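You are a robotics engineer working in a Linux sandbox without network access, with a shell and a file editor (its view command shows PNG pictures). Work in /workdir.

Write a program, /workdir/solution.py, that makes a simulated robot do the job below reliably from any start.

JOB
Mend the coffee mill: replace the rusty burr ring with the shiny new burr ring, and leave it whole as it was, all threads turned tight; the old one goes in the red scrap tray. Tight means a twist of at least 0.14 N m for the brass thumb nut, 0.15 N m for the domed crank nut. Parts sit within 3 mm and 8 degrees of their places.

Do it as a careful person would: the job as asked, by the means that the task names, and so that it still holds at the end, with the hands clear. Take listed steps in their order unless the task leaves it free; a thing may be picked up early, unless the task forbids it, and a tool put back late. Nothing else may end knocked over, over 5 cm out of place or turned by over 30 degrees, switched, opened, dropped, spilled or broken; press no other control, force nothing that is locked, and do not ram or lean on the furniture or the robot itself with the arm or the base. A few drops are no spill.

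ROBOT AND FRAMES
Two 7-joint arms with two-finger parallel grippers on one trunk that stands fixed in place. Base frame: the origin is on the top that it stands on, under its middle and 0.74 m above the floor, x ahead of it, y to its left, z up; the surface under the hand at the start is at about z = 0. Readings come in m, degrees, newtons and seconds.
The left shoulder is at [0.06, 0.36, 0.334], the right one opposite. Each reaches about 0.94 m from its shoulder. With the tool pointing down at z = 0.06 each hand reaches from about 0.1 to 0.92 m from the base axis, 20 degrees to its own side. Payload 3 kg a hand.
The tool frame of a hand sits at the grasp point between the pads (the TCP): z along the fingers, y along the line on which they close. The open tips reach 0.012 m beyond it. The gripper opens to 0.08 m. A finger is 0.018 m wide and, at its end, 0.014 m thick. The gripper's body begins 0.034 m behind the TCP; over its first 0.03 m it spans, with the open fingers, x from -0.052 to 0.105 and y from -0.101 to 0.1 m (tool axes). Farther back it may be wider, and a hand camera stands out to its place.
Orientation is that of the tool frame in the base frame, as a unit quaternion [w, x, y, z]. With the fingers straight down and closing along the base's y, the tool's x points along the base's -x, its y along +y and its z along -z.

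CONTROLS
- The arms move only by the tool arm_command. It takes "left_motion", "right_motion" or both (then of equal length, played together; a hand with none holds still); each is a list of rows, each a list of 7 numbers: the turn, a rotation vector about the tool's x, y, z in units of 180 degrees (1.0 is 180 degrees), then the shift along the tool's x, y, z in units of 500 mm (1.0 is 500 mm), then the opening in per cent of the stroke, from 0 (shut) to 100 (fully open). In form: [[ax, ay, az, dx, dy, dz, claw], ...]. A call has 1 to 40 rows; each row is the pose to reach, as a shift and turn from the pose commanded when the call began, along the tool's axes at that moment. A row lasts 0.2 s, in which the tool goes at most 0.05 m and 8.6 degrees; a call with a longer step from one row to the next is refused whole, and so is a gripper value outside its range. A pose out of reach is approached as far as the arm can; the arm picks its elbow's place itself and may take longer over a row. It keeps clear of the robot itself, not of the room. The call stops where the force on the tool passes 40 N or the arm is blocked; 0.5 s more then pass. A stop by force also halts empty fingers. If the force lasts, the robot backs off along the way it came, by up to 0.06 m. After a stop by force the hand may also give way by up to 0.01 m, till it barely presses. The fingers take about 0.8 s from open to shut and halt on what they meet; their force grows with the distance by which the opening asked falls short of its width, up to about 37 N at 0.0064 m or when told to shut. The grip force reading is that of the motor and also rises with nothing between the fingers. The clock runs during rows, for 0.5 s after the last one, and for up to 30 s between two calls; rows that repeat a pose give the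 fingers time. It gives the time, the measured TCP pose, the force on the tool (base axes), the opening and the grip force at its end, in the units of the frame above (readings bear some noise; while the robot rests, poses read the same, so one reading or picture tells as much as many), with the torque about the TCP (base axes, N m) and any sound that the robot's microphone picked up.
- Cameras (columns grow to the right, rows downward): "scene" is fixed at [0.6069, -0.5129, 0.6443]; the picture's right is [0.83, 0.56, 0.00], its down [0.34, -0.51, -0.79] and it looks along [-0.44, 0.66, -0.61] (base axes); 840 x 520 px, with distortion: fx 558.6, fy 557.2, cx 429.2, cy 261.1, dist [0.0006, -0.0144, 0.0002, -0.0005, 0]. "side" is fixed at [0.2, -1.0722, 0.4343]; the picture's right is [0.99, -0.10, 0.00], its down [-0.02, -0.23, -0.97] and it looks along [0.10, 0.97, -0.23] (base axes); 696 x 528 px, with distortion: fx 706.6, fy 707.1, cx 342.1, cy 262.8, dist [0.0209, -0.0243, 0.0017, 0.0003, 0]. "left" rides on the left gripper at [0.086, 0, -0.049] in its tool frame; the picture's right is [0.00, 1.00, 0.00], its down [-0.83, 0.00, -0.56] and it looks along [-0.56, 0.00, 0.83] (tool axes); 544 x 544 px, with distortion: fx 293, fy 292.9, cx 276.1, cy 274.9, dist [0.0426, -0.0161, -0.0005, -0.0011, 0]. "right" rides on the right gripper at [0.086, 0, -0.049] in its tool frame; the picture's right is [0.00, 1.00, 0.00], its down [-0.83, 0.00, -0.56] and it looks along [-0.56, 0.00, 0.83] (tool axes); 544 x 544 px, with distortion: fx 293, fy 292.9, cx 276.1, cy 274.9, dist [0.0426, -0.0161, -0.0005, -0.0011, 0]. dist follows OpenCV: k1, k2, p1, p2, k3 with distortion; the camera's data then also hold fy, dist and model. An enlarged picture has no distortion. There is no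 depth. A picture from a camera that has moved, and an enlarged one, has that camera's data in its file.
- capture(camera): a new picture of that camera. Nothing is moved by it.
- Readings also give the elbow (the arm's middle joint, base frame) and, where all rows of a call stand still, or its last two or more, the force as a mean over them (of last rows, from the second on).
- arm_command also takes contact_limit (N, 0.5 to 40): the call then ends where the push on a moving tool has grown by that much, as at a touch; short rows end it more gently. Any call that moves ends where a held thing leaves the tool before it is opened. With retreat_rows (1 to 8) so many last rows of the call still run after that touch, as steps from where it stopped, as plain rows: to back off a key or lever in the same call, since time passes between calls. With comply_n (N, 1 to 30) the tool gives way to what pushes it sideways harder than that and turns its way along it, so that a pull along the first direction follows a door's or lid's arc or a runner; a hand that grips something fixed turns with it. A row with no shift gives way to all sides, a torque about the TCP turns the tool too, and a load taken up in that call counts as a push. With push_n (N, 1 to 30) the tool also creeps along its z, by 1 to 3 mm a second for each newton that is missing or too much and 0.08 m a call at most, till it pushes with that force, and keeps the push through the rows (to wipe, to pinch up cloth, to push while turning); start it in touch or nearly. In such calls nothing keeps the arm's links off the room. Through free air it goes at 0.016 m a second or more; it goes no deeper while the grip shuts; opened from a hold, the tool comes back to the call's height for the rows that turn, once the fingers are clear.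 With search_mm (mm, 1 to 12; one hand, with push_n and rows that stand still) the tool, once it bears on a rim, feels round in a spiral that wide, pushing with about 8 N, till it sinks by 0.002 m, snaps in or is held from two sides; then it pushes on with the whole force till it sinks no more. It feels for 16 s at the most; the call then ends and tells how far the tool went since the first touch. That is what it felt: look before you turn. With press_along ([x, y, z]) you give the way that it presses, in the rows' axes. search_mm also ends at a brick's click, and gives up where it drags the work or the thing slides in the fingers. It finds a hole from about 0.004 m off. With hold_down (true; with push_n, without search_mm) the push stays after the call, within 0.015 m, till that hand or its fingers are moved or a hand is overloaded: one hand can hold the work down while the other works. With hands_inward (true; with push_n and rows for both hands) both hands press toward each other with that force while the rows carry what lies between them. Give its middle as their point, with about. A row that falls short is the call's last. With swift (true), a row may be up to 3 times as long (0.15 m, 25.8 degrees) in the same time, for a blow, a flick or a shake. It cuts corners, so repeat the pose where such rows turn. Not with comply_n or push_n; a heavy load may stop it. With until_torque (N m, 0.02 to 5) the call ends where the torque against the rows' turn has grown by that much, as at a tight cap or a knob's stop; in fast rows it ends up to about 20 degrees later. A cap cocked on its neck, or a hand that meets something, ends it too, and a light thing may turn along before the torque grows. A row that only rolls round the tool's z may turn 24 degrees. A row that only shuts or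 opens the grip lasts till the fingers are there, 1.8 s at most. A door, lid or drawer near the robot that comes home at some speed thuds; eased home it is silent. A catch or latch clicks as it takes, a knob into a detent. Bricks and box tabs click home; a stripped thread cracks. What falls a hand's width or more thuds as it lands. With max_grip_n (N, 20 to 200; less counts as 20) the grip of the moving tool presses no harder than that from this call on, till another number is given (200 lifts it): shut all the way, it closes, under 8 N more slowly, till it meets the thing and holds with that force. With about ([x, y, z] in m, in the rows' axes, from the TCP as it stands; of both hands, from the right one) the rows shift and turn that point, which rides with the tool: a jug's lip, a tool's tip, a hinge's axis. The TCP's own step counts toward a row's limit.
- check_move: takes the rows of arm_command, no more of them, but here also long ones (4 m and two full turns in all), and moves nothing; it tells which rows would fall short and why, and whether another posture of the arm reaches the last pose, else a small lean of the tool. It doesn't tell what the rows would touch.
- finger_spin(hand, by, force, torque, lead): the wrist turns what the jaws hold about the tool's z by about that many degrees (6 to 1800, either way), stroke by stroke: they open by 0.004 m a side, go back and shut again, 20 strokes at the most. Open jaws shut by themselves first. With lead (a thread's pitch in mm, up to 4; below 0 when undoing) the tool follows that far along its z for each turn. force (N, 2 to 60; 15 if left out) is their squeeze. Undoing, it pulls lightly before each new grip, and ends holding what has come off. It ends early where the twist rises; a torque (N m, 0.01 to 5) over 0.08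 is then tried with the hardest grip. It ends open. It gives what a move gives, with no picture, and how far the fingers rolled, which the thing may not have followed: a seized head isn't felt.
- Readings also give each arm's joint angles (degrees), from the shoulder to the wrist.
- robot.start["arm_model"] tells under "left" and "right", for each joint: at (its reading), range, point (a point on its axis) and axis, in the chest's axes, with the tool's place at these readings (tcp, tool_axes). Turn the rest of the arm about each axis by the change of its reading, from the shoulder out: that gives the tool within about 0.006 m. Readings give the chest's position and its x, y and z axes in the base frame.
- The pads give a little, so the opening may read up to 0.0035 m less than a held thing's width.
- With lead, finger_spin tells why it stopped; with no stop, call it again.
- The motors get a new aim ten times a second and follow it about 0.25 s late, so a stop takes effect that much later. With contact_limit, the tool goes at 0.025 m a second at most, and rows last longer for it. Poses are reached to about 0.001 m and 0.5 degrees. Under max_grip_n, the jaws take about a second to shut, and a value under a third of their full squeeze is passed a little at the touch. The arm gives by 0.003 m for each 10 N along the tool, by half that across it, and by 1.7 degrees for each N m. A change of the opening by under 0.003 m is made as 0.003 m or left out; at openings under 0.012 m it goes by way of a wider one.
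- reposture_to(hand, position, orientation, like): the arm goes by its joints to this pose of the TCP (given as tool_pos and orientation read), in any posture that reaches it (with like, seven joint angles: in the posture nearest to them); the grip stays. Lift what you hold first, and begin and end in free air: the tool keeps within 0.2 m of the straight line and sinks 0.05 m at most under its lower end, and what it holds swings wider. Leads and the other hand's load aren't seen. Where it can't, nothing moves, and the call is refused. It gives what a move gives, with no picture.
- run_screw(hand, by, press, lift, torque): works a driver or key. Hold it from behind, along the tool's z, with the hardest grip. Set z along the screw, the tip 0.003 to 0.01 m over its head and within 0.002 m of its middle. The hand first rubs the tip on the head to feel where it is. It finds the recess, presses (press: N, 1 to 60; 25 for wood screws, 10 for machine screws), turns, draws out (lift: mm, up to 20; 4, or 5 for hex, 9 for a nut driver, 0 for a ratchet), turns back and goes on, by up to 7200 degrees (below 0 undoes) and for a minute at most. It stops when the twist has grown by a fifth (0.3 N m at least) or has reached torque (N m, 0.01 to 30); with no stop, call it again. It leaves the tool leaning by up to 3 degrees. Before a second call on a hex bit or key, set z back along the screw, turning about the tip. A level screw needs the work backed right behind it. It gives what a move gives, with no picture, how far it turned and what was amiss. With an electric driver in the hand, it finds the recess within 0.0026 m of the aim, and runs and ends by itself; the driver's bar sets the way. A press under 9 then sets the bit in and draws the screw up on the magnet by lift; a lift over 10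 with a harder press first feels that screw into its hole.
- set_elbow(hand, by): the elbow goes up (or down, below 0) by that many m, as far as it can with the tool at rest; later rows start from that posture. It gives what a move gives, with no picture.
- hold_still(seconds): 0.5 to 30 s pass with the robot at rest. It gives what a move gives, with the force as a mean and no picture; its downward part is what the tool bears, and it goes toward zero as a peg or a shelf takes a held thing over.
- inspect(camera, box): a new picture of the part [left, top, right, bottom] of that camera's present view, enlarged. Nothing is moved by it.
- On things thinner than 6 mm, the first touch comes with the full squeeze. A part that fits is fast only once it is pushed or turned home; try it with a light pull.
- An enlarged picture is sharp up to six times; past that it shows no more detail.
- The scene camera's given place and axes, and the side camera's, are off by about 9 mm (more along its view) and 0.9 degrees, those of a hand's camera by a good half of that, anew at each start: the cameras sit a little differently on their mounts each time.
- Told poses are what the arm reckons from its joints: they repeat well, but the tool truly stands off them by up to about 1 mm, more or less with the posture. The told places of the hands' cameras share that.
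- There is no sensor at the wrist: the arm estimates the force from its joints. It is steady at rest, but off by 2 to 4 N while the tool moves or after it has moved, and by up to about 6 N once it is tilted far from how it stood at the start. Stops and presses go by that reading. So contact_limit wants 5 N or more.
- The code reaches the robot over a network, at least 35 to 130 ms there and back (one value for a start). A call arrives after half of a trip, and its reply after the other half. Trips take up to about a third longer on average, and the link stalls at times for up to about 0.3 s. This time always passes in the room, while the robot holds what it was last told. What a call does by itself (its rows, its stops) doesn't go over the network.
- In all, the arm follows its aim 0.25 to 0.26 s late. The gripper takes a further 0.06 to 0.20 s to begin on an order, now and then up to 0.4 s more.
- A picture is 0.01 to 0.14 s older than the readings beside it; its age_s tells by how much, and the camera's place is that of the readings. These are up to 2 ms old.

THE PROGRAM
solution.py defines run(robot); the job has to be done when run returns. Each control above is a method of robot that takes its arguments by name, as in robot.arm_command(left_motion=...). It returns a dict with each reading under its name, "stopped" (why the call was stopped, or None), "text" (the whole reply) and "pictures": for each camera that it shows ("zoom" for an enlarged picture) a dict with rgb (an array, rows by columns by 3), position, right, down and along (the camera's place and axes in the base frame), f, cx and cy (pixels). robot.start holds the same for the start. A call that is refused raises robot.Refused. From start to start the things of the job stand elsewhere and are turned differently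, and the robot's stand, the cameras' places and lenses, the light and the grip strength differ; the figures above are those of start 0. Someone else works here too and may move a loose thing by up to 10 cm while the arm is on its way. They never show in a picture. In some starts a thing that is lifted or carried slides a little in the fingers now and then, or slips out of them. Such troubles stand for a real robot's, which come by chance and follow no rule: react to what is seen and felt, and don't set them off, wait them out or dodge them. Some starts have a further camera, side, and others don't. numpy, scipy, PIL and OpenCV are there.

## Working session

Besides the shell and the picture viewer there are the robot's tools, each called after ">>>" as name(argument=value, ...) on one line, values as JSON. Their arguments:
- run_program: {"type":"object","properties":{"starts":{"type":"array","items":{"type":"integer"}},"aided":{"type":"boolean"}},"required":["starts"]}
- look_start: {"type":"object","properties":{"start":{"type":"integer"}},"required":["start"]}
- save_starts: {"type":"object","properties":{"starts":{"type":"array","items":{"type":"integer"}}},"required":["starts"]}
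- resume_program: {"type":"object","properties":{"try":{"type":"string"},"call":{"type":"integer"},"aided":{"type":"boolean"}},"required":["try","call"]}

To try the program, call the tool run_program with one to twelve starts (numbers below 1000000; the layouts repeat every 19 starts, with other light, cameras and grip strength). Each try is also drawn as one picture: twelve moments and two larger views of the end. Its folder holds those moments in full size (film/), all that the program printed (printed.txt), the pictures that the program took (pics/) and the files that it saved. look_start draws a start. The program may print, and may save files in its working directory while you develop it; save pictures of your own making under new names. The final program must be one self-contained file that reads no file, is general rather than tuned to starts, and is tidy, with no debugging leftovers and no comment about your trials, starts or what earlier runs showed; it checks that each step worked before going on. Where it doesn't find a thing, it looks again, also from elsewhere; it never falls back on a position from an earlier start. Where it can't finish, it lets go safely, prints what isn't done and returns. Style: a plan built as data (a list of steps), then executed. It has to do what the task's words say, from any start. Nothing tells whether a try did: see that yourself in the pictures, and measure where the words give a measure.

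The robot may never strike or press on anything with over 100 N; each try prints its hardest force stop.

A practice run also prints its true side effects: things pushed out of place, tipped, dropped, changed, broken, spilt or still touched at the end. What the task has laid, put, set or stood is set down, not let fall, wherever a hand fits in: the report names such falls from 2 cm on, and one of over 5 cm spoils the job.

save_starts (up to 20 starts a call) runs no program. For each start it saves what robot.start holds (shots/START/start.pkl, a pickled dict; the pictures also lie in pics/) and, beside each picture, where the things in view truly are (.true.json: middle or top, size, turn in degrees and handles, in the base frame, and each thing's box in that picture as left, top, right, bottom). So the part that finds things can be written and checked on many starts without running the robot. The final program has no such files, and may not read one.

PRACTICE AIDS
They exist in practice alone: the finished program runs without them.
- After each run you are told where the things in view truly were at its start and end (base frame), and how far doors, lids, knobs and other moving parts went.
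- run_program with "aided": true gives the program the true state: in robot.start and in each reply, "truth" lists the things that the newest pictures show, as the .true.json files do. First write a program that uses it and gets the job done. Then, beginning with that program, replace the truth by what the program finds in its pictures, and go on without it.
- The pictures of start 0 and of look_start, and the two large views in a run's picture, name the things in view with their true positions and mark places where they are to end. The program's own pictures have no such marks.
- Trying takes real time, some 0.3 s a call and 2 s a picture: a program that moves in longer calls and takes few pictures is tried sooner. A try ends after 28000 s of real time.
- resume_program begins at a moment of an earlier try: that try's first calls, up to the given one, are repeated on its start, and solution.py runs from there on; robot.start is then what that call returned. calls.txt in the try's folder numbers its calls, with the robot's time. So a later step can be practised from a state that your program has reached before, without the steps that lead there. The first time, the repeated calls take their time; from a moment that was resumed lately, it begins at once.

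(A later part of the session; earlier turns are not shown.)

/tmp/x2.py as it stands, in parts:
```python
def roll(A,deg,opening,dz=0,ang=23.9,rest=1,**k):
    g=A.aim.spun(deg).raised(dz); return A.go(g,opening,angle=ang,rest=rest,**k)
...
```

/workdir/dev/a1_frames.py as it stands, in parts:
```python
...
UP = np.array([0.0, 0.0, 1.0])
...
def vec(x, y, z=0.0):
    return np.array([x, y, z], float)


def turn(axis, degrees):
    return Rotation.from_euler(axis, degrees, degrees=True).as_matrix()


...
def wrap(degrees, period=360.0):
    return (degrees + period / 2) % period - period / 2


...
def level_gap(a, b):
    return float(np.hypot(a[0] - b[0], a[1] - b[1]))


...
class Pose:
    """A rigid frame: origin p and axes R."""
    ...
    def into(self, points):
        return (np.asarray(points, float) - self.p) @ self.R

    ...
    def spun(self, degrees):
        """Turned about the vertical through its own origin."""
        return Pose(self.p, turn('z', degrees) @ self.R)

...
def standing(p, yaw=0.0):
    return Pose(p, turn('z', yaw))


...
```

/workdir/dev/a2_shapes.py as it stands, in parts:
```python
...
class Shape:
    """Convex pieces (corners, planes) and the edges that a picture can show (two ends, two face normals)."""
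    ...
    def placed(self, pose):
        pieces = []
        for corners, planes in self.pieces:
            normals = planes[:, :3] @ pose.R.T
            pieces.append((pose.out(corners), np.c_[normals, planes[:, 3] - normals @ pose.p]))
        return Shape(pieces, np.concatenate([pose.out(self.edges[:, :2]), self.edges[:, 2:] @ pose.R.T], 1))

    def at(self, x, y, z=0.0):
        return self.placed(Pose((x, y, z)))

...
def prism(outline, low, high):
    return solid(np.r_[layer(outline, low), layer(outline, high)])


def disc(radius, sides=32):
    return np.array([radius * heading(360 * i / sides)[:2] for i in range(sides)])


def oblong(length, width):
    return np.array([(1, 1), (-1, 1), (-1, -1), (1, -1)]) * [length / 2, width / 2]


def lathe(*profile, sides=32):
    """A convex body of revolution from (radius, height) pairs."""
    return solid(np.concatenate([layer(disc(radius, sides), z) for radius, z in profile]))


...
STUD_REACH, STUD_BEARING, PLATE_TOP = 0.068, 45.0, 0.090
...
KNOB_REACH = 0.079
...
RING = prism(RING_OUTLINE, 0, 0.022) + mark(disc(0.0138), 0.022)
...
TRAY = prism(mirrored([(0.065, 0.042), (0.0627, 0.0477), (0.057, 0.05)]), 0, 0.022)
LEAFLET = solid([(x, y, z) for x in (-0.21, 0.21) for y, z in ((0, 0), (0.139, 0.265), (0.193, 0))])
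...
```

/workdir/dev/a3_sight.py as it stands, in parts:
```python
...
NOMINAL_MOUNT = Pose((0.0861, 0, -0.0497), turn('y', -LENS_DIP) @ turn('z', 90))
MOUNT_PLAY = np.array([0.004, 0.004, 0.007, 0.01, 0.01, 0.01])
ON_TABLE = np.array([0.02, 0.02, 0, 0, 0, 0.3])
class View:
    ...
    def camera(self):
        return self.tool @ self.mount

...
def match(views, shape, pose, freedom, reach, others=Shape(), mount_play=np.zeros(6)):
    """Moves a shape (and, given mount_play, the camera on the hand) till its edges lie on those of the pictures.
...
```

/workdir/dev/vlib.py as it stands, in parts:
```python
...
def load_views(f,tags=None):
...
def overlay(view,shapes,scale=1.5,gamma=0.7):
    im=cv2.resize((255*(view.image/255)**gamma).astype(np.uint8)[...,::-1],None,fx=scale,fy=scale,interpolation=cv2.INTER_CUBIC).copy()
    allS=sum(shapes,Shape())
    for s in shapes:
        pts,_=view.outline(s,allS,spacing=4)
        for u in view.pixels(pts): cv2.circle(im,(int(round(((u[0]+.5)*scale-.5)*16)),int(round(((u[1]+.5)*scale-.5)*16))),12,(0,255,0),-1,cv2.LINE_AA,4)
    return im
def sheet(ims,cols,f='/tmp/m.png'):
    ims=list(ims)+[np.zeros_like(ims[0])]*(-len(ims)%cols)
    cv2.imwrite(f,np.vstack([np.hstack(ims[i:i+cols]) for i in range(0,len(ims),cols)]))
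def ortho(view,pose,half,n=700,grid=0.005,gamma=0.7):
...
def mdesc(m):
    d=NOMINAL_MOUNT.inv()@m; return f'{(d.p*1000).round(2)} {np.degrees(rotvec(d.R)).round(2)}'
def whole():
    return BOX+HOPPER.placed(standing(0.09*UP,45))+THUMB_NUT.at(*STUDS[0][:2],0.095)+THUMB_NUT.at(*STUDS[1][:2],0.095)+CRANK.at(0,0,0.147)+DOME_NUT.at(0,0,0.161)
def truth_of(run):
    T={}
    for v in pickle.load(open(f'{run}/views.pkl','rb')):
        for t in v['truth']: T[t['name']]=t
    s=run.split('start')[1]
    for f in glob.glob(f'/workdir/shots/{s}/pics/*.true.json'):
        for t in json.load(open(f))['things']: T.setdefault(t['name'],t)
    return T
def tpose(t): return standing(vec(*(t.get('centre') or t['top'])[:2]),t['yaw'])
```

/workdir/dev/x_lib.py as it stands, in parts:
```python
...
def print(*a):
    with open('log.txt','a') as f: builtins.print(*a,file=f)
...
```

```bash
cd /workdir; cat > dev/a4_search.py <<'E'


# ---------------------------------------------------------------- finding things by their colours

CELL = 0.004
PLAN_X, PLAN_Y = np.arange(-0.14, 0.8, CELL), np.arange(-0.62, 0.62, CELL)
PLAN_GRID = np.stack(np.meshgrid(PLAN_X, PLAN_Y, indexing='ij'), -1)


def ramp(values, low, high):
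    return np.clip((values - low) / (high - low), 0, 1)


def colour_maps(view):
    """How much (0 to 1) each pixel of a wide view has each colour, judged against the table top."""
    rgb = cv2.GaussianBlur(view.image, (0, 0), 1.0) + 4
    rgb /= np.median(rgb[60:330, 100:444].reshape(-1, 3), axis=0)
    value, spread = rgb.max(2), np.ptp(rgb, axis=2) + 1e-6
    hue = (rgb[..., 1] - rgb[..., 2]) / spread + 2 * (rgb[..., 0] < 0.9 * value)
    vivid = ramp(spread / value, 0.18, 0.33)
    bare = (1 - vivid) * ramp(value, 0.35, 0.55)
    red, brass = vivid * ramp(hue, 0.25, 0.15), vivid * ramp(hue, 0.5, 0.6) * ramp(hue, 1.2, 1.0)
    return {'bare': bare, 'filled': 1 - bare, 'dark': ramp(value, 0.8, 0.4), 'red': red, 'brass': brass,
            'brown': vivid * ramp(hue, 0.15, 0.25) * ramp(hue, 0.65, 0.55)}


def covered(view, shape, margin=3):
    """The pixels that a placed shape takes up."""
    mask = np.zeros(view.image.shape[:2], np.uint8)
    for corners, _ in shape.pieces:
        ahead = corners[view.camera.into(corners)[:, 2] > 0.01]
        if len(ahead) > 2:
            cv2.fillConvexPoly(mask, cv2.convexHull(view.pixels(ahead).astype(np.int32)), 1)
    return cv2.dilate(mask, np.ones((2 * margin + 1,) * 2, np.uint8)) > 0


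def plan_view(view, votes, z):
    """A picture of votes laid onto the level z, as seen from above; unseen cells are 0."""
    pixels = view.pixels(np.dstack([PLAN_GRID, np.full(PLAN_GRID.shape[:2], z)])).astype(np.float32)
    return cv2.remap(votes.astype(np.float32), pixels, None, cv2.INTER_LINEAR)


def colour_search(views, probes, period, others=Shape(), count=3):
    """The likeliest places (score up to 1, pose) of a thing, given as (colour, weight, height, outline points) probes."""
    yaws = np.arange(0, period, 4.0) if period else [0.0]
    best = np.full((len(yaws), len(PLAN_X), len(PLAN_Y)), -1, np.float32)
    border = int(max(np.linalg.norm(points, axis=1).max() for *_, points in probes) / CELL) + 2
    for view in views:
        colours, unseen = colour_maps(view), covered(view, others + view.fingers)
        score = np.zeros_like(best)
        for colour, weight, z, points in probes:
            votes = np.pad(weight / len(points) * plan_view(view, (2 * colours[colour] - 1) * ~unseen, z), border)
            for layer_score, yaw in zip(score, yaws):
                for i, j in border + np.rint(points @ turn('z', yaw)[:2, :2].T / CELL).astype(int):
                    layer_score += votes[i:i + len(PLAN_X), j:j + len(PLAN_Y)]
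        best = np.maximum(best, score / sum(weight for _, weight, *_ in probes))
    found, flat = [], cv2.GaussianBlur(best.max(0), (0, 0), 0.7)
    for _ in range(count):
        cell = np.unravel_index(flat.argmax(), flat.shape)
        found.append((float(flat[cell]), standing(vec(*PLAN_GRID[cell]), yaws[best[:, cell[0], cell[1]].argmax()])))
        flat[np.linalg.norm(PLAN_GRID - PLAN_GRID[cell], axis=2) < 0.035] = -1
    return found


def rim(length, width, step=0.015):
    """Points along the sides of an oblong."""
    corners = oblong(length, width)
    return np.concatenate([np.linspace(a, b, int(np.linalg.norm(b - a) / step) + 1, endpoint=False)
                           for a, b in zip(corners, np.roll(corners, -1, 0))])


def on_page(colour, weight, up, across):
    """A probe on the leaning page of the leaflet, `up` from its lower edge."""
    return colour, weight, 0.883 * up, np.array([(x, 0.469 * up) for x in across])


BOX_COLOURS = [('filled', 1, PLATE_TOP, rim(0.116, 0.116)), ('brown', 1, PLATE_TOP, rim(0.1, 0.1)),
               ('bare', 1, PLATE_TOP, rim(0.144, 0.144)), ('bare', 0.5, 0, rim(0.16, 0.16))]
TRAY_COLOURS = [('red', 1, 0.022, rim(0.118, 0.088)), ('red', 1, 0.004, rim(0.06, 0.04)), ('bare', 1, 0.022, rim(0.146, 0.116))]
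RING_COLOURS = [('dark', 2, 0.018, disc(0.005, 6)), ('bare', 1, 0.022, disc(0.018, 12)), ('bare', 1, 0, disc(0.042, 16))]
THUMB_NUT_COLOURS = [('brass', 2, 0.012, disc(0.006, 6)), ('bare', 1, 0, disc(0.028, 12))]
DOME_NUT_COLOURS = [('dark', 2, 0.008, disc(0.01, 8)), ('bare', 1, 0, disc(0.028, 12))]
CRANK_COLOURS = [('dark', 1, 0.004, np.linspace((0, 0), (0.06, 0), 8)), ('brown', 1, 0.03, disc(0.005, 4) + [KNOB_REACH, 0]),
                 ('bare', 1, 0, rim(0.14, 0.056) + [0.04, 0])]
HOPPER_COLOURS = [('dark', 1, 0.005, np.array([(x, 0) for x in (-0.075, -0.06, -0.045, 0.045, 0.06, 0.075)])),
                  ('filled', 1, 0.04, disc(0.022, 8)), ('bare', 1, 0, rim(0.19, 0.11))]
LEAFLET_COLOURS = [on_page('filled', 2, 0.042, (-0.122, -0.102, -0.082, 0.084, 0.099, 0.114)),
                   on_page('bare', 2, 0.042, (-0.19, -0.15, -0.055, 0, 0.05, 0.15, 0.19)),
                   on_page('filled', 1, 0.018, (-0.12, -0.102, -0.084)), on_page('filled', 1, 0.066, (-0.12, -0.102, -0.084)),
                   on_page('filled', 1, 0.118, (-0.153, -0.05)), on_page('bare', 1, 0.118, (-0.195, -0.102, 0, 0.102, 0.155)),
                   on_page('filled', 1, 0.21, (-0.153, -0.05, 0.05, 0.155)), on_page('bare', 1, 0.2, (-0.198, -0.102, -0.008, 0.112, 0.198))]
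E
cat > /tmp/c2.py <<'E'
exec(open('/workdir/dev/vlib.py').read())
runs=sorted(glob.glob('runs/029_*'))+sorted(glob.glob('runs/017_*'))
def ped(y): return prism(oblong(0.26,0.2),0,0.08).at(0.02,y)+lathe((0.1,0),(0.1,0.42)).at(0.06,y)
ROB=ped(.36)+ped(-.36)+lathe((0.046,0),(0.046,0.1))+prism(oblong(0.162,0.05),0.085,0.118).at(-0.009,0)
for r in runs:
    V=[v for v in load_views(r+'/views.pkl') if v.tag=='survey']; T=truth_of(r)
    print(r); O=ROB
    for nm,C,per,S in [('leaflet',LEAFLET_COLOURS,360,LEAFLET),('coffee mill box',BOX_COLOURS,90,whole()),('scrap',TRAY_COLOURS,180,TRAY),('shiny new burr ring',RING_COLOURS,0,RING)]:
        t=tpose(T[nm]); t0=time.time()
        if nm=='leaflet': t=t@Pose((0,-0.0965,0))
        F=colour_search(V,C,per,O); P=F[0][1]
        print(f'   {nm[:8]:8s} err {((P.p-t.p)*1000).round()[:2]} {wrap(P.yaw-t.yaw,per or 1):.0f}',[(round(s,2),round(level_gap(p.p,t.p),2)) for s,p in F],f'{time.time()-t0:.1f}s')
        O=O+S.placed(t)
E
python3 /tmp/c2.py
```

```text
runs/029_start0
   leaflet  err [12. -6.] -2 [(0.77, 0.01), (0.68, 0.19), (0.67, 0.17)] 0.4s
   coffee m err [-1. -6.] 0 [(0.84, 0.01), (0.57, 0.05), (0.27, 0.03)] 0.3s
   scrap    err [ 5. -6.] 1 [(0.97, 0.01), (0.61, 0.04), (0.55, 0.03)] 0.3s
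   shiny ne err [  2. -12.] 0 [(0.94, 0.01), (0.45, 0.18), (0.44, 0.11)] 0.1s
runs/029_start1
   leaflet  err [ 4. -9.] -6 [(0.75, 0.01), (0.75, 0.35), (0.7, 0.1)] 0.3s
   coffee m err [6. 0.] 1 [(0.75, 0.01), (0.48, 0.04), (0.24, 0.05)] 0.3s
   scrap    err [ 2. -3.] -2 [(0.97, 0.0), (0.59, 0.04), (0.57, 0.03)] 0.3s
   shiny ne err [ 2. -4.] 0 [(0.97, 0.0), (0.66, 0.73), (0.62, 0.38)] 0.1s
runs/029_start11
   leaflet  err [6. 1.] -6 [(0.86, 0.01), (0.75, 0.19), (0.65, 0.17)] 0.4s
   coffee m err [ 0. -5.] 5 [(0.6, 0.0), (0.41, 0.07), (0.26, 0.05)] 0.3s
   scrap    err [ 0. -3.] 1 [(0.95, 0.0), (0.64, 0.04), (0.62, 0.03)] 0.3s
   shiny ne err [3. 1.] 0 [(0.97, 0.0), (0.46, 0.61), (0.42, 0.56)] 0.1s
runs/029_start2
   leaflet  err [ 9. -2.] -6 [(0.78, 0.01), (0.77, 0.11), (0.69, 0.22)] 0.3s
   coffee m err [-7. 10.] 7 [(0.51, 0.01), (0.48, 0.03), (0.26, 0.03)] 0.3s
   scrap    err [ 4. -7.] -4 [(0.92, 0.01), (0.61, 0.03), (0.6, 0.04)] 0.3s
   shiny ne err [ 3. -7.] 0 [(0.98, 0.01), (0.57, 0.11), (0.55, 0.17)] 0.1s
runs/029_start4
   leaflet  err [  2. -13.] -2 [(0.85, 0.01), (0.75, 0.16), (0.7, 0.04)] 0.4s
   coffee m err [2. 0.] -2 [(0.59, 0.0), (0.51, 0.04), (0.24, 0.04)] 0.3s
   scrap    err [-3. -6.] 0 [(0.96, 0.01), (0.6, 0.04), (0.55, 0.03)] 0.3s
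   shiny ne err [ 3. -8.] 0 [(0.96, 0.01), (0.63, 0.81), (0.62, 0.2)] 0.1s
runs/029_start5
   leaflet  err [ 98. -19.] 158 [(0.7, 0.1), (0.7, 0.02), (0.66, 0.17)] 0.4s
   coffee m err [10.  7.] 2 [(0.54, 0.01), (0.35, 0.04), (0.24, 0.37)] 0.3s
   scrap    err [4. 1.] -1 [(0.97, 0.0), (0.59, 0.04), (0.57, 0.03)] 0.3s
   shiny ne err [6. 4.] -0 [(0.96, 0.01), (0.62, 0.62), (0.59, 0.38)] 0.1s
runs/029_start6
   leaflet  err [12.  3.] -7 [(0.83, 0.01), (0.75, 0.28), (0.69, 0.26)] 0.4s
   coffee m err [8. 0.] -1 [(0.83, 0.01), (0.65, 0.04), (0.31, 0.08)] 0.2s
   scrap    err [8. 3.] -2 [(0.95, 0.01), (0.64, 0.03), (0.61, 0.04)] 0.3s
   shiny ne err [1. 2.] 0 [(0.89, 0.0), (0.61, 0.19), (0.47, 0.17)] 0.1s
runs/029_start7
   leaflet  err [17.  0.] 1 [(0.86, 0.02), (0.77, 0.02), (0.72, 0.13)] 0.3s
   coffee m err [-7.  4.] -1 [(0.69, 0.01), (0.52, 0.05), (0.24, 0.08)] 0.3s
   scrap    err [-6.  6.] 2 [(0.88, 0.01), (0.61, 0.05), (0.52, 0.03)] 0.3s
   shiny ne err [-6.  7.] 0 [(0.97, 0.01), (0.57, 0.58), (0.55, 0.21)] 0.1s
runs/029_start8
   leaflet  err [17.  7.] 3 [(0.81, 0.02), (0.69, 0.16), (0.69, 0.2)] 0.3s
   coffee m err [5. 3.] 0 [(0.8, 0.01), (0.48, 0.03), (0.26, 0.49)] 0.2s
   scrap    err [4. 1.] 2 [(0.97, 0.0), (0.6, 0.04), (0.6, 0.04)] 0.3s
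   shiny ne err [4. 1.] 0 [(0.97, 0.0), (0.68, 0.65), (0.63, 0.56)] 0.1s
runs/029_start9
   leaflet  err [11. -8.] -5 [(0.8, 0.01), (0.68, 0.2), (0.66, 0.17)] 0.3s
   coffee m err [ 3. -1.] -4 [(0.7, 0.0), (0.42, 0.04), (0.29, 0.04)] 0.2s
   scrap    err [ 5. -2.] -3 [(0.98, 0.01), (0.6, 0.04), (0.59, 0.03)] 0.2s
   shiny ne err [ 4. -1.] 0 [(0.97, 0.0), (0.49, 0.2), (0.45, 0.41)] 0.1s
runs/017_start10
   leaflet  err [10.  6.] -1 [(0.77, 0.01), (0.74, 0.1), (0.68, 0.25)] 0.3s
   coffee m err [16.  7.] 3 [(0.66, 0.02), (0.46, 0.03), (0.29, 0.05)] 0.2s
   scrap    err [ 6. 11.] -3 [(0.96, 0.01), (0.62, 0.03), (0.52, 0.04)] 0.2s
   shiny ne err [10.  6.] 0 [(0.98, 0.01), (0.62, 0.24), (0.61, 0.14)] 0.1s
runs/017_start11
   leaflet  err [18. -3.] 2 [(0.82, 0.02), (0.71, 0.18), (0.66, 0.15)] 0.3s
   coffee m err [ 0. -1.] 5 [(0.54, 0.0), (0.45, 0.06), (0.29, 0.04)] 0.2s
   scrap    err [ 0. -3.] 1 [(0.95, 0.0), (0.64, 0.04), (0.6, 0.03)] 0.2s
   shiny ne err [ 3. -3.] 0 [(0.97, 0.0), (0.55, 0.46), (0.55, 0.47)] 0.1s
runs/017_start12
   leaflet  err [14. -1.] 3 [(0.86, 0.01), (0.69, 0.11), (0.68, 0.17)] 0.3s
   coffee m err [-2. -5.] -4 [(0.61, 0.01), (0.55, 0.04), (0.26, 0.04)] 0.3s
   scrap    err [-6. -3.] -4 [(0.81, 0.01), (0.55, 0.04), (0.48, 0.03)] 0.3s
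   shiny ne err [-4. -9.] 0 [(0.97, 0.01), (0.55, 0.55), (0.55, 0.59)] 0.1s
runs/017_start15
   leaflet  err [11. -8.] -6 [(0.79, 0.01), (0.62, 0.14), (0.61, 0.4)] 0.4s
   coffee m err [ 20. -32.] 0 [(0.58, 0.04), (0.54, 0.0), (0.24, 0.51)] 0.3s
   scrap    err [0. 3.] 0 [(0.93, 0.0), (0.61, 0.03), (0.57, 0.04)] 0.3s
   shiny ne err [ 6. -3.] 0 [(0.96, 0.01), (0.55, 0.38), (0.54, 0.37)] 0.1s
```

```bash
cd /workdir; python3 - <<'E'
s=open('dev/a4_search.py').read()
i=s.index('def plan_view'); j=s.index('def rim(')
s=s[:i]+'''def colour_search(views, probes, period, others=Shape(), count=3):
    """The likeliest places (score up to 1, pose) of a thing, given as (colour, weight, height, outline points) probes."""
    yaws = np.arange(0, period, 3.0) if period else [0.0]
    sights = [(view, colour_maps(view), ~covered(view, others + view.fingers)) for view in views]
    scores = np.ones((len(yaws), len(PLAN_X), len(PLAN_Y)), np.float32)
    for colour, weight, z, points in probes:
        level, votes = np.dstack([PLAN_GRID, np.full(PLAN_GRID.shape[:2], z)]), 0
        for view, colours, seen in sights:
            votes = votes + cv2.remap(np.dstack([colours[colour] * seen, seen]).astype(np.float32),
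                                      view.pixels(level).astype(np.float32), None, cv2.INTER_LINEAR)
        border = int(np.linalg.norm(points, axis=1).max() / CELL) + 2
        agreement = np.pad((votes[..., 0] + 0.02) / (votes[..., 1] + 0.05), border)
        for score, yaw in zip(scores, yaws):
            cells = border + np.rint(points @ turn('z', yaw)[:2, :2].T / CELL).astype(int)
            mean = sum(agreement[i:i + len(PLAN_X), j:j + len(PLAN_Y)] for i, j in cells) / len(cells)
            score *= mean ** (weight / sum(probe[1] for probe in probes))
    found, best = [], cv2.GaussianBlur(scores.max(0), (0, 0), 0.7)
    for _ in range(count):
        i, j = np.unravel_index(best.argmax(), best.shape)
        found.append((float(best[i, j]), standing(vec(*PLAN_GRID[i, j]), yaws[scores[:, i, j].argmax()])))
        best[np.linalg.norm(PLAN_GRID - PLAN_GRID[i, j], axis=2) < 0.035] = 0
    return found


'''+s[j:]
s=s.replace("on_page('filled'","on_page('brown'")
s=s.replace("""[('filled', 1, PLATE_TOP, rim(0.116, 0.116)), ('brown', 1, PLATE_TOP, rim(0.1, 0.1)),
               ('bare', 1, PLATE_TOP, rim(0.144, 0.144)), ('bare', 0.5, 0, rim(0.16, 0.16))]""","""[('filled', 2, PLATE_TOP, rim(0.116, 0.116)), ('filled', 2, 0.008, rim(0.124, 0.124)),
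               ('brown', 1, PLATE_TOP, rim(0.1, 0.1)), ('bare', 1, PLATE_TOP, rim(0.144, 0.144))]""")
open('dev/a4_search.py','w').write(s)
s=open('/tmp/c2.py').read()
s=s.replace("[('leaflet',LEAFLET_COLOURS,360,LEAFLET),('coffee mill box',BOX_COLOURS,90,whole()),","[('coffee mill box',BOX_COLOURS,90,whole()),('leaflet',LEAFLET_COLOURS,360,LEAFLET),")
open('/tmp/c2.py','w').write(s)
E
python3 /tmp/c2.py | grep -v runs | sort -s -k1,1
```

```text
   coffee m err [-1. -6.] 0 [(0.9, 0.01), (0.65, 0.04), (0.63, 0.03)] 0.2s
   coffee m err [ 2. -4.] -1 [(0.81, 0.0), (0.61, 0.04), (0.57, 0.04)] 0.2s
   coffee m err [ 0. -1.] -2 [(0.85, 0.0), (0.65, 0.04), (0.63, 0.04)] 0.2s
   coffee m err [  9. -10.] -1 [(0.82, 0.01), (0.65, 0.05), (0.64, 0.03)] 0.2s
   coffee m err [ 2. -8.] 1 [(0.8, 0.01), (0.64, 0.05), (0.6, 0.03)] 0.2s
   coffee m err [6. 3.] 3 [(0.79, 0.01), (0.61, 0.03), (0.58, 0.04)] 0.2s
   coffee m err [8. 4.] 1 [(0.91, 0.01), (0.71, 0.03), (0.67, 0.04)] 0.2s
   coffee m err [-3.  8.] -1 [(0.87, 0.01), (0.66, 0.03), (0.64, 0.05)] 0.2s
   coffee m err [ 5. -1.] 0 [(0.88, 0.01), (0.66, 0.04), (0.63, 0.04)] 0.2s
   coffee m err [ 3. -1.] 0 [(0.83, 0.0), (0.62, 0.04), (0.59, 0.04)] 0.2s
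   coffee m err [12.  7.] 2 [(0.82, 0.01), (0.63, 0.03), (0.63, 0.03)] 0.2s
   coffee m err [0. 3.] -2 [(0.83, 0.0), (0.65, 0.04), (0.63, 0.03)] 0.2s
   coffee m err [-6. -1.] -2 [(0.83, 0.01), (0.64, 0.04), (0.64, 0.04)] 0.2s
   coffee m err [0. 8.] 3 [(0.79, 0.01), (0.65, 0.03), (0.63, 0.03)] 0.2s
   leaflet  err [-0. -2.] -5 [(0.81, 0.0), (0.77, 0.15), (0.72, 0.18)] 0.4s
   leaflet  err [ 4. -5.] -6 [(0.78, 0.01), (0.68, 0.04), (0.67, 0.1)] 0.4s
   leaflet  err [ 6. 13.] -5 [(0.86, 0.01), (0.76, 0.19), (0.76, 0.14)] 0.4s
   leaflet  err [9. 2.] -7 [(0.86, 0.01), (0.75, 0.22), (0.74, 0.05)] 0.4s
   leaflet  err [ 2. -1.] -4 [(0.87, 0.0), (0.72, 0.21), (0.72, 0.23)] 0.4s
   leaflet  err [14. 13.] -3 [(0.79, 0.02), (0.71, 0.26), (0.7, 0.1)] 0.4s
   leaflet  err [24.  3.] -0 [(0.87, 0.02), (0.73, 0.13), (0.7, 0.06)] 0.4s
   leaflet  err [1. 8.] -2 [(0.77, 0.01), (0.7, 0.05), (0.68, 0.13)] 0.4s
   leaflet  err [ 5. -1.] -4 [(0.87, 0.0), (0.74, 0.24), (0.73, 0.2)] 0.4s
   leaflet  err [ 7. -0.] -4 [(0.89, 0.01), (0.78, 0.21), (0.72, 0.04)] 0.4s
   leaflet  err [ 6. 10.] -4 [(0.86, 0.01), (0.74, 0.2), (0.69, 0.22)] 0.4s
   leaflet  err [6. 9.] -5 [(0.85, 0.01), (0.77, 0.14), (0.76, 0.18)] 0.4s
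   leaflet  err [ 2. -1.] -2 [(0.87, 0.0), (0.74, 0.22), (0.73, 0.3)] 0.4s
   leaflet  err [11.  8.] -4 [(0.86, 0.01), (0.73, 0.23), (0.7, 0.04)] 0.4s
   scrap    err [ 5. -6.] 2 [(0.96, 0.01), (0.78, 0.04), (0.74, 0.03)] 0.2s
   scrap    err [ 2. -3.] -1 [(0.94, 0.0), (0.75, 0.04), (0.73, 0.03)] 0.2s
   scrap    err [ 0. -3.] 1 [(0.95, 0.0), (0.78, 0.04), (0.75, 0.03)] 0.2s
   scrap    err [ 0. -7.] -3 [(0.94, 0.01), (0.77, 0.04), (0.74, 0.03)] 0.2s
   scrap    err [-3. -2.] -3 [(0.94, 0.0), (0.78, 0.04), (0.74, 0.03)] 0.2s
   scrap    err [4. 1.] 0 [(0.96, 0.0), (0.76, 0.04), (0.75, 0.03)] 0.2s
   scrap    err [8. 3.] -3 [(0.95, 0.01), (0.78, 0.03), (0.74, 0.04)] 0.2s
   scrap    err [-6.  6.] 3 [(0.9, 0.01), (0.74, 0.05), (0.73, 0.03)] 0.2s
   scrap    err [4. 5.] 2 [(0.94, 0.01), (0.78, 0.04), (0.73, 0.04)] 0.2s
   scrap    err [5. 2.] -1 [(0.96, 0.01), (0.78, 0.04), (0.74, 0.04)] 0.2s
   scrap    err [2. 7.] 2 [(0.92, 0.01), (0.75, 0.03), (0.74, 0.04)] 0.2s
   scrap    err [ 0. -3.] 1 [(0.95, 0.0), (0.78, 0.04), (0.75, 0.03)] 0.2s
   scrap    err [-2. -3.] -4 [(0.84, 0.0), (0.69, 0.04), (0.67, 0.03)] 0.2s
   scrap    err [0. 3.] 0 [(0.92, 0.0), (0.76, 0.03), (0.73, 0.04)] 0.3s
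   shiny ne err [  2. -12.] 0 [(0.96, 0.01), (0.67, 0.18), (0.65, 0.68)] 0.1s
   shiny ne err [ 2. -4.] 0 [(0.96, 0.0), (0.78, 0.73), (0.76, 0.61)] 0.1s
   shiny ne err [ 3. -3.] 0 [(0.93, 0.0), (0.65, 0.56), (0.64, 0.56)] 0.1s
   shiny ne err [ 3. -7.] 0 [(0.93, 0.01), (0.73, 0.11), (0.7, 0.15)] 0.1s
   shiny ne err [ 3. -4.] 0 [(0.95, 0.0), (0.78, 0.2), (0.76, 0.81)] 0.1s
   shiny ne err [6. 4.] -0 [(0.96, 0.01), (0.76, 0.62), (0.73, 0.16)] 0.1s
   shiny ne err [1. 6.] 0 [(0.89, 0.01), (0.76, 0.19), (0.72, 0.17)] 0.1s
   shiny ne err [-6.  7.] 0 [(0.94, 0.01), (0.73, 0.58), (0.71, 0.53)] 0.1s
   shiny ne err [4. 1.] 0 [(0.95, 0.0), (0.8, 0.65), (0.77, 0.56)] 0.1s
   shiny ne err [ 8. -1.] 0 [(0.96, 0.01), (0.71, 0.21), (0.7, 0.17)] 0.1s
   shiny ne err [10.  6.] 0 [(0.94, 0.01), (0.75, 0.14), (0.75, 0.51)] 0.1s
   shiny ne err [-1. -3.] 0 [(0.94, 0.0), (0.72, 0.53), (0.71, 0.43)] 0.1s
   shiny ne err [-4. -5.] 0 [(0.93, 0.01), (0.73, 0.57), (0.71, 0.45)] 0.1s
   shiny ne err [10.  5.] 0 [(0.82, 0.01), (0.73, 0.42), (0.71, 0.5)] 0.1s
```

```bash
cd /workdir; cat > /tmp/c3.py <<'E'
exec(open('/workdir/dev/vlib.py').read())
ims=[]
for s in (0,6,8,9):
    r=f'runs/029_start{s}'; V=load_views(r+'/views.pkl'); T=truth_of(r)
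    C=[v for v in V if v.tag=='cal']; P,_=match(C,whole(),tpose(T['coffee mill box']),ON_TABLE,0.012,mount_play=MOUNT_PLAY); P,_=match(C,whole(),P,ON_TABLE,0.004,mount_play=MOUNT_PLAY)
    v=V[1]; v.mount=C[0].mount
    L=tpose(T['leaflet'])@Pose((0,-0.0965,0))
    im=ortho(v,L@Pose((0,0,0),turn('x',62))@Pose((0,0.15,0)),0.23,700,0.02)
    for c,w,z,pts in LEAFLET_COLOURS:
        for x,y in pts: cv2.circle(im,(int(350+x*350/.23),int(350-(z/.883-.15)*350/.23)),4,(0,0,255) if c=='brown' else (255,0,0),-1)
    ims.append(im)
sheet(ims,2)
E
python3 /tmp/c3.py
```

```text
(no output)
```

View /tmp/m.png

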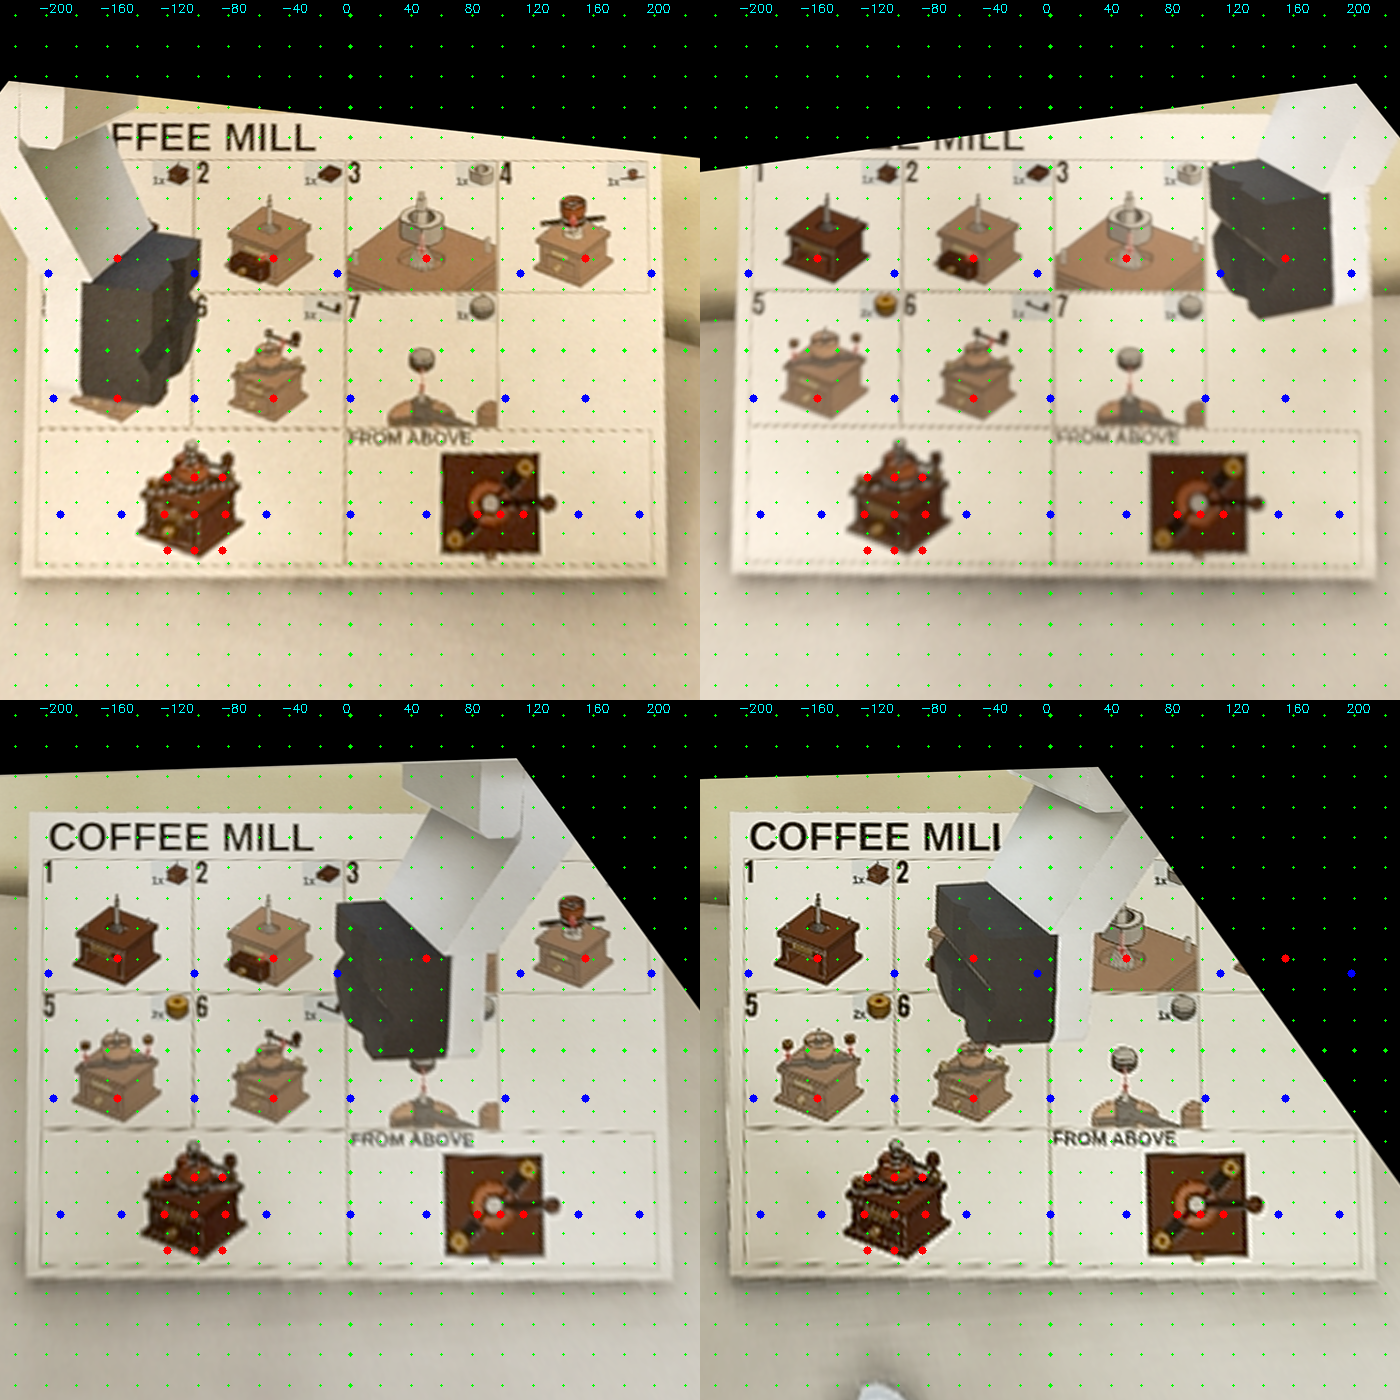

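```bash
cd /workdir; python3 - <<'E'
s=open('dev/a4_search.py').read()
i=s.index('LEAFLET_COLOURS')
s=s[:i]+'''LEAFLET_COLOURS = [on_page('brown', 2, 0.034, (-0.12, -0.102, -0.084, 0.072, 0.095, 0.118)),
                   on_page('brown', 2, 0.06, (-0.12, -0.102, -0.084, 0.072, 0.095, 0.112)),
                   on_page('bare', 2, 0.04, (-0.19, -0.15, -0.055, 0, 0.048, 0.145, 0.19)),
                   on_page('brown', 1, 0.124, (-0.165, -0.14, -0.064, -0.04)),
                   on_page('bare', 1, 0.124, (-0.195, -0.102, 0, 0.115, 0.155)),
                   on_page('brown', 1, 0.208, (-0.165, -0.14, -0.06, -0.04, 0.02, 0.08, 0.14, 0.165)),
                   on_page('bare', 1, 0.235, (-0.19, -0.102, -0.008, 0.112, 0.195))]
'''
open('dev/a4_search.py','w').write(s)
E
python3 /tmp/c2.py | grep leaflet
```

```text
   leaflet  err [ 4. -6.] 4 [(0.9, 0.01), (0.71, 0.18), (0.7, 0.05)] 0.4s
   leaflet  err [-0. -5.] -0 [(0.87, 0.01), (0.65, 0.04), (0.6, 0.09)] 0.4s
   leaflet  err [6. 1.] 1 [(0.94, 0.01), (0.71, 0.18), (0.71, 0.06)] 0.4s
   leaflet  err [ 9. -6.] -1 [(0.94, 0.01), (0.72, 0.21), (0.69, 0.05)] 0.4s
   leaflet  err [ 2. -9.] 2 [(0.94, 0.01), (0.76, 0.24), (0.71, 0.05)] 0.4s
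   leaflet  err [10.  1.] -0 [(0.84, 0.01), (0.67, 0.25), (0.66, 0.1)] 0.4s
   leaflet  err [16. -1.] -3 [(0.94, 0.02), (0.75, 0.06), (0.7, 0.25)] 0.4s
   leaflet  err [1. 8.] 1 [(0.89, 0.01), (0.68, 0.12), (0.68, 0.24)] 0.4s
   leaflet  err [5. 3.] 2 [(0.96, 0.01), (0.69, 0.24), (0.69, 0.2)] 0.4s
   leaflet  err [ 7. -0.] 2 [(0.95, 0.01), (0.72, 0.2), (0.69, 0.18)] 0.4s
   leaflet  err [ 6. 10.] 2 [(0.95, 0.01), (0.7, 0.19), (0.68, 0.26)] 0.4s
   leaflet  err [ 6. -3.] 4 [(0.91, 0.01), (0.76, 0.19), (0.71, 0.26)] 0.4s
   leaflet  err [ 2. -5.] 1 [(0.92, 0.0), (0.72, 0.23), (0.67, 0.18)] 0.4s
   leaflet  err [15. -0.] 2 [(0.89, 0.02), (0.68, 0.21), (0.67, 0.2)] 0.4s
```

```bash
cd /workdir; cat > /tmp/c4.py <<'E'
exec(open('/workdir/dev/vlib.py').read())
runs=sorted(glob.glob('runs/029_*'))+sorted(glob.glob('runs/017_*'))
W=whole(); ims=[]
for r in runs:
    A=load_views(r+'/views.pkl'); V=[v for v in A if v.tag=='survey']; T=truth_of(r); t=tpose(T['coffee mill box'])
    P=colour_search(V,BOX_COLOURS,90)[0][1]; t0=time.time()
    v=min(V,key=lambda v:level_gap(v.camera.p,P.p))
    F=[match([v],W,P.spun(a),ON_TABLE,0.008) for a in (0,90,180,270)]
    print(r,[(round(wrap(p.yaw-t.yaw)),round(s,2)) for p,s in F],f'{time.time()-t0:.1f}s')
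    C=[v for v in A if v.tag=='cal']; t0=time.time()
    F=[match(C,W,P.spun(a),ON_TABLE,0.012,mount_play=MOUNT_PLAY) if [setattr(c,'mount',NOMINAL_MOUNT) for c in C] else 0 for a in (0,90,180,270)]
    print('     cal',[(round(wrap(p.yaw-t.yaw)),round(s,2)) for p,s in F],f'{time.time()-t0:.1f}s')
    P=max(F,key=lambda f:f[1])[0]
    for c in C: c.mount=NOMINAL_MOUNT
    P,s=match(C,W,P,ON_TABLE,0.012,mount_play=MOUNT_PLAY);P,s=match(C,W,P,ON_TABLE,0.004,mount_play=MOUNT_PLAY)
    print('     mill',((P.p-t.p)*1000).round(1),round(wrap(P.yaw-t.yaw),1),round(s,2),mdesc(C[0].mount))
    for a in A: a.mount=C[0].mount
    pickle.dump((C[0].mount.p,C[0].mount.R,P.p,P.R),open(r+'/cal.pkl','wb'))
    t=tpose(T['shiny new burr ring']); Q=colour_search(V,RING_COLOURS,0,W.placed(P))[0][1]
    z=[v for v in A if v.tag in('ringzoom','newring')][0]; t0=time.time()
    F=[match([z],RING,Q.spun(a),ON_TABLE,0.005,W.placed(P)) for a in range(0,180,20)]
    F.sort(key=lambda f:-f[1])
    print('     ring',((Q.p-t.p)*1000).round(),[(round(wrap(p.yaw-t.yaw,180)),round(level_gap(p.p,t.p)*1000,1),round(s,2)) for p,s in F[:5]],f'{time.time()-t0:.1f}s')
    u=z.pixels(t.p+0.011*UP).astype(int); im=overlay(z,[RING.placed(F[0][0])],1.0); im=np.pad(im,((200,200),(200,200),(0,0)))[u[1]+80:u[1]+320,u[0]+80:u[0]+320]; ims.append(cv2.resize(im,(400,400)))
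sheet(ims,5)
E
python3 /tmp/c4.py
```

```text
runs/029_start0 [(-180, 0.76), (-90, 0.6), (0, 0.91), (90, 0.6)] 0.2s
     cal [(-180, 0.39), (-90, 0.28), (0, 0.41), (90, 0.27)] 2.0s
     mill [-0.4  0.7  0. ] 0.2 0.69 [ 4.75 -1.25 -2.08] [0.14 0.45 0.22]
     ring [-2.  0.  0.] [(1, 1.4, 0.53), (1, 1.4, 0.53), (2, 1.5, 0.53), (-54, 1.7, 0.42), (-68, 1.7, 0.42)] 0.2s
runs/029_start1 [(180, 0.75), (-90, 0.6), (0, 0.85), (90, 0.61)] 0.3s
     cal [(180, 0.62), (-90, 0.49), (0, 0.7), (90, 0.47)] 2.1s
     mill [0.4 0.8 0. ] -0.1 0.7 [ 4.58  3.18 -5.99] [ 0.6   0.2  -0.02]
     ring [-2.  0.  0.] [(1, 1.2, 0.58), (0, 1.3, 0.54), (0, 1.3, 0.54), (-18, 1.2, 0.42), (33, 1.2, 0.4)] 0.2s
runs/029_start11 [(-180, 0.67), (-90, 0.53), (0, 0.78), (90, 0.53)] 0.3s
     cal [(-180, 0.6), (-90, 0.48), (0, 0.68), (90, 0.47)] 2.1s
     mill [-0.6  0.1  0. ] 0.3 0.68 [ 2.91 -3.35 10.71] [-0.    0.06 -0.01]
     ring [-1.  1.  0.] [(0, 1.2, 0.77), (1, 1.2, 0.74), (1, 1.2, 0.74), (-31, 1.2, 0.56), (34, 1.1, 0.5)] 0.2s
runs/029_start2 [(90, 0.53), (180, 0.66), (-90, 0.51), (0, 0.71)] 0.2s
     cal [(89, 0.23), (180, 0.27), (-90, 0.2), (0, 0.34)] 2.2s
     mill [-0.4 -0.1  0. ] -0.3 0.59 [ 2.52 -0.07  8.69] [ 0.72  0.3  -0.  ]
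     ring [-1. -3.  0.] [(0, 4.1, 0.64), (0, 4.1, 0.63), (18, 4.0, 0.47), (-27, 4.2, 0.4), (45, 3.9, 0.38)] 0.3s
runs/029_start4 [(90, 0.46), (-180, 0.55), (-90, 0.48), (0, 0.66)] 0.3s
     cal [(90, 0.29), (-180, 0.61), (-90, 0.28), (0, 0.68)] 2.1s
     mill [ 0.4 -0.1  0. ] 0.2 0.69 [ 6.72  7.33 -8.36] [ 0.45  0.03 -0.15]
     ring [-1. -4.  0.] [(-3, 2.9, 0.61), (4, 2.8, 0.6), (28, 2.9, 0.51), (-23, 3.0, 0.45), (60, 3.0, 0.42)] 0.3s
runs/029_start5 [(91, 0.48), (-180, 0.57), (-90, 0.47), (1, 0.68)] 0.3s
     cal [(91, 0.2), (-180, 0.28), (-88, 0.19), (2, 0.36)] 2.0s
     mill [-1.2  0.1  0. ] 0.1 0.59 [-6.09 -2.08 -0.26] [0.57 0.09 0.24]
     ring [-2. -4.  0.] [(0, 2.9, 0.75), (0, 2.9, 0.75), (-7, 2.8, 0.56), (17, 2.8, 0.54), (-41, 2.8, 0.42)] 0.2s
runs/029_start6 [(89, 0.52), (179, 0.69), (-91, 0.5), (0, 0.83)] 0.2s
     cal [(90, 0.31), (180, 0.51), (-91, 0.3), (0, 0.61)] 2.0s
     mill [0.9 0.6 0. ] -0.4 0.61 [ 1.65 -6.37  7.61] [ 0.38 -0.16 -0.15]
     ring [-3.  2.  0.] [(0, 2.7, 0.64), (0, 2.7, 0.64), (-30, 2.8, 0.48), (15, 2.7, 0.48), (-64, 2.9, 0.43)] 0.2s
runs/029_start7 [(89, 0.62), (179, 0.7), (-91, 0.55), (0, 0.78)] 0.2s
     cal [(90, 0.31), (180, 0.37), (-91, 0.23), (0, 0.29)] 2.0s
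     mill [-5.1  1.1  0. ] 179.7 0.33 [-1.64  0.41  8.22] [0.82 0.02 0.05]
     ring [-10.   3.   0.] [(0, 9.3, 0.74), (0, 9.3, 0.74), (0, 9.3, 0.72), (-43, 9.0, 0.49), (-33, 9.3, 0.46)] 0.2s
runs/029_start8 [(-180, 0.72), (-90, 0.55), (1, 0.79), (90, 0.57)] 0.2s
     cal [(-179, 0.59), (-89, 0.47), (1, 0.66), (91, 0.46)] 1.9s
     mill [-0.6  0.4  0. ] 0.6 0.66 [ 0.43 -0.13 -6.67] [ 0.55  0.01 -0.01]
     ring [-4.  1.  0.] [(-3, 1.6, 0.6), (-3, 1.6, 0.57), (2, 1.6, 0.56), (-28, 1.7, 0.4), (31, 1.6, 0.39)] 0.2s
runs/029_start9 [(89, 0.61), (179, 0.73), (-90, 0.61), (-1, 0.86)] 0.3s
     cal [(90, 0.48), (180, 0.62), (-90, 0.47), (0, 0.68)] 2.0s
     mill [ 0.1 -0.   0. ] -0.4 0.68 [ 0.75 -0.11  0.4 ] [ 0.7   0.18 -0.09]
     ring [ 0. -1.  0.] [(0, 0.9, 0.8), (0, 0.8, 0.78), (0, 0.8, 0.78), (-20, 0.6, 0.49), (-57, 0.8, 0.48)] 0.2s
runs/017_start10 [(-179, 0.58), (-88, 0.5), (0, 0.61), (90, 0.48)] 0.3s
     cal [(-176, 0.2), (-90, 0.26), (5, 0.21), (91, 0.21)] 2.0s
     mill [1.  0.6 0. ] -89.3 0.52 [ -3.91   1.55 -12.18] [ 0.9  -0.07  0.07]
     ring [-2. -2.  0.] [(0, 0.5, 0.75), (0, 0.4, 0.72), (1, 0.4, 0.71), (31, 0.5, 0.52), (-30, 0.5, 0.51)] 0.3s
runs/017_start11 [(-180, 0.64), (-90, 0.52), (0, 0.74), (90, 0.55)] 0.2sTraceback (most recent call last):
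  File "/tmp/c4.py", line 12, in <module>
    print('     cal',[(round(wrap(p.yaw-t.yaw)),round(s,2)) for p,s in F],f'{time.time()-t0:.1f}s')
                                                                ^^^
TypeError: cannot unpack non-iterable int object
```

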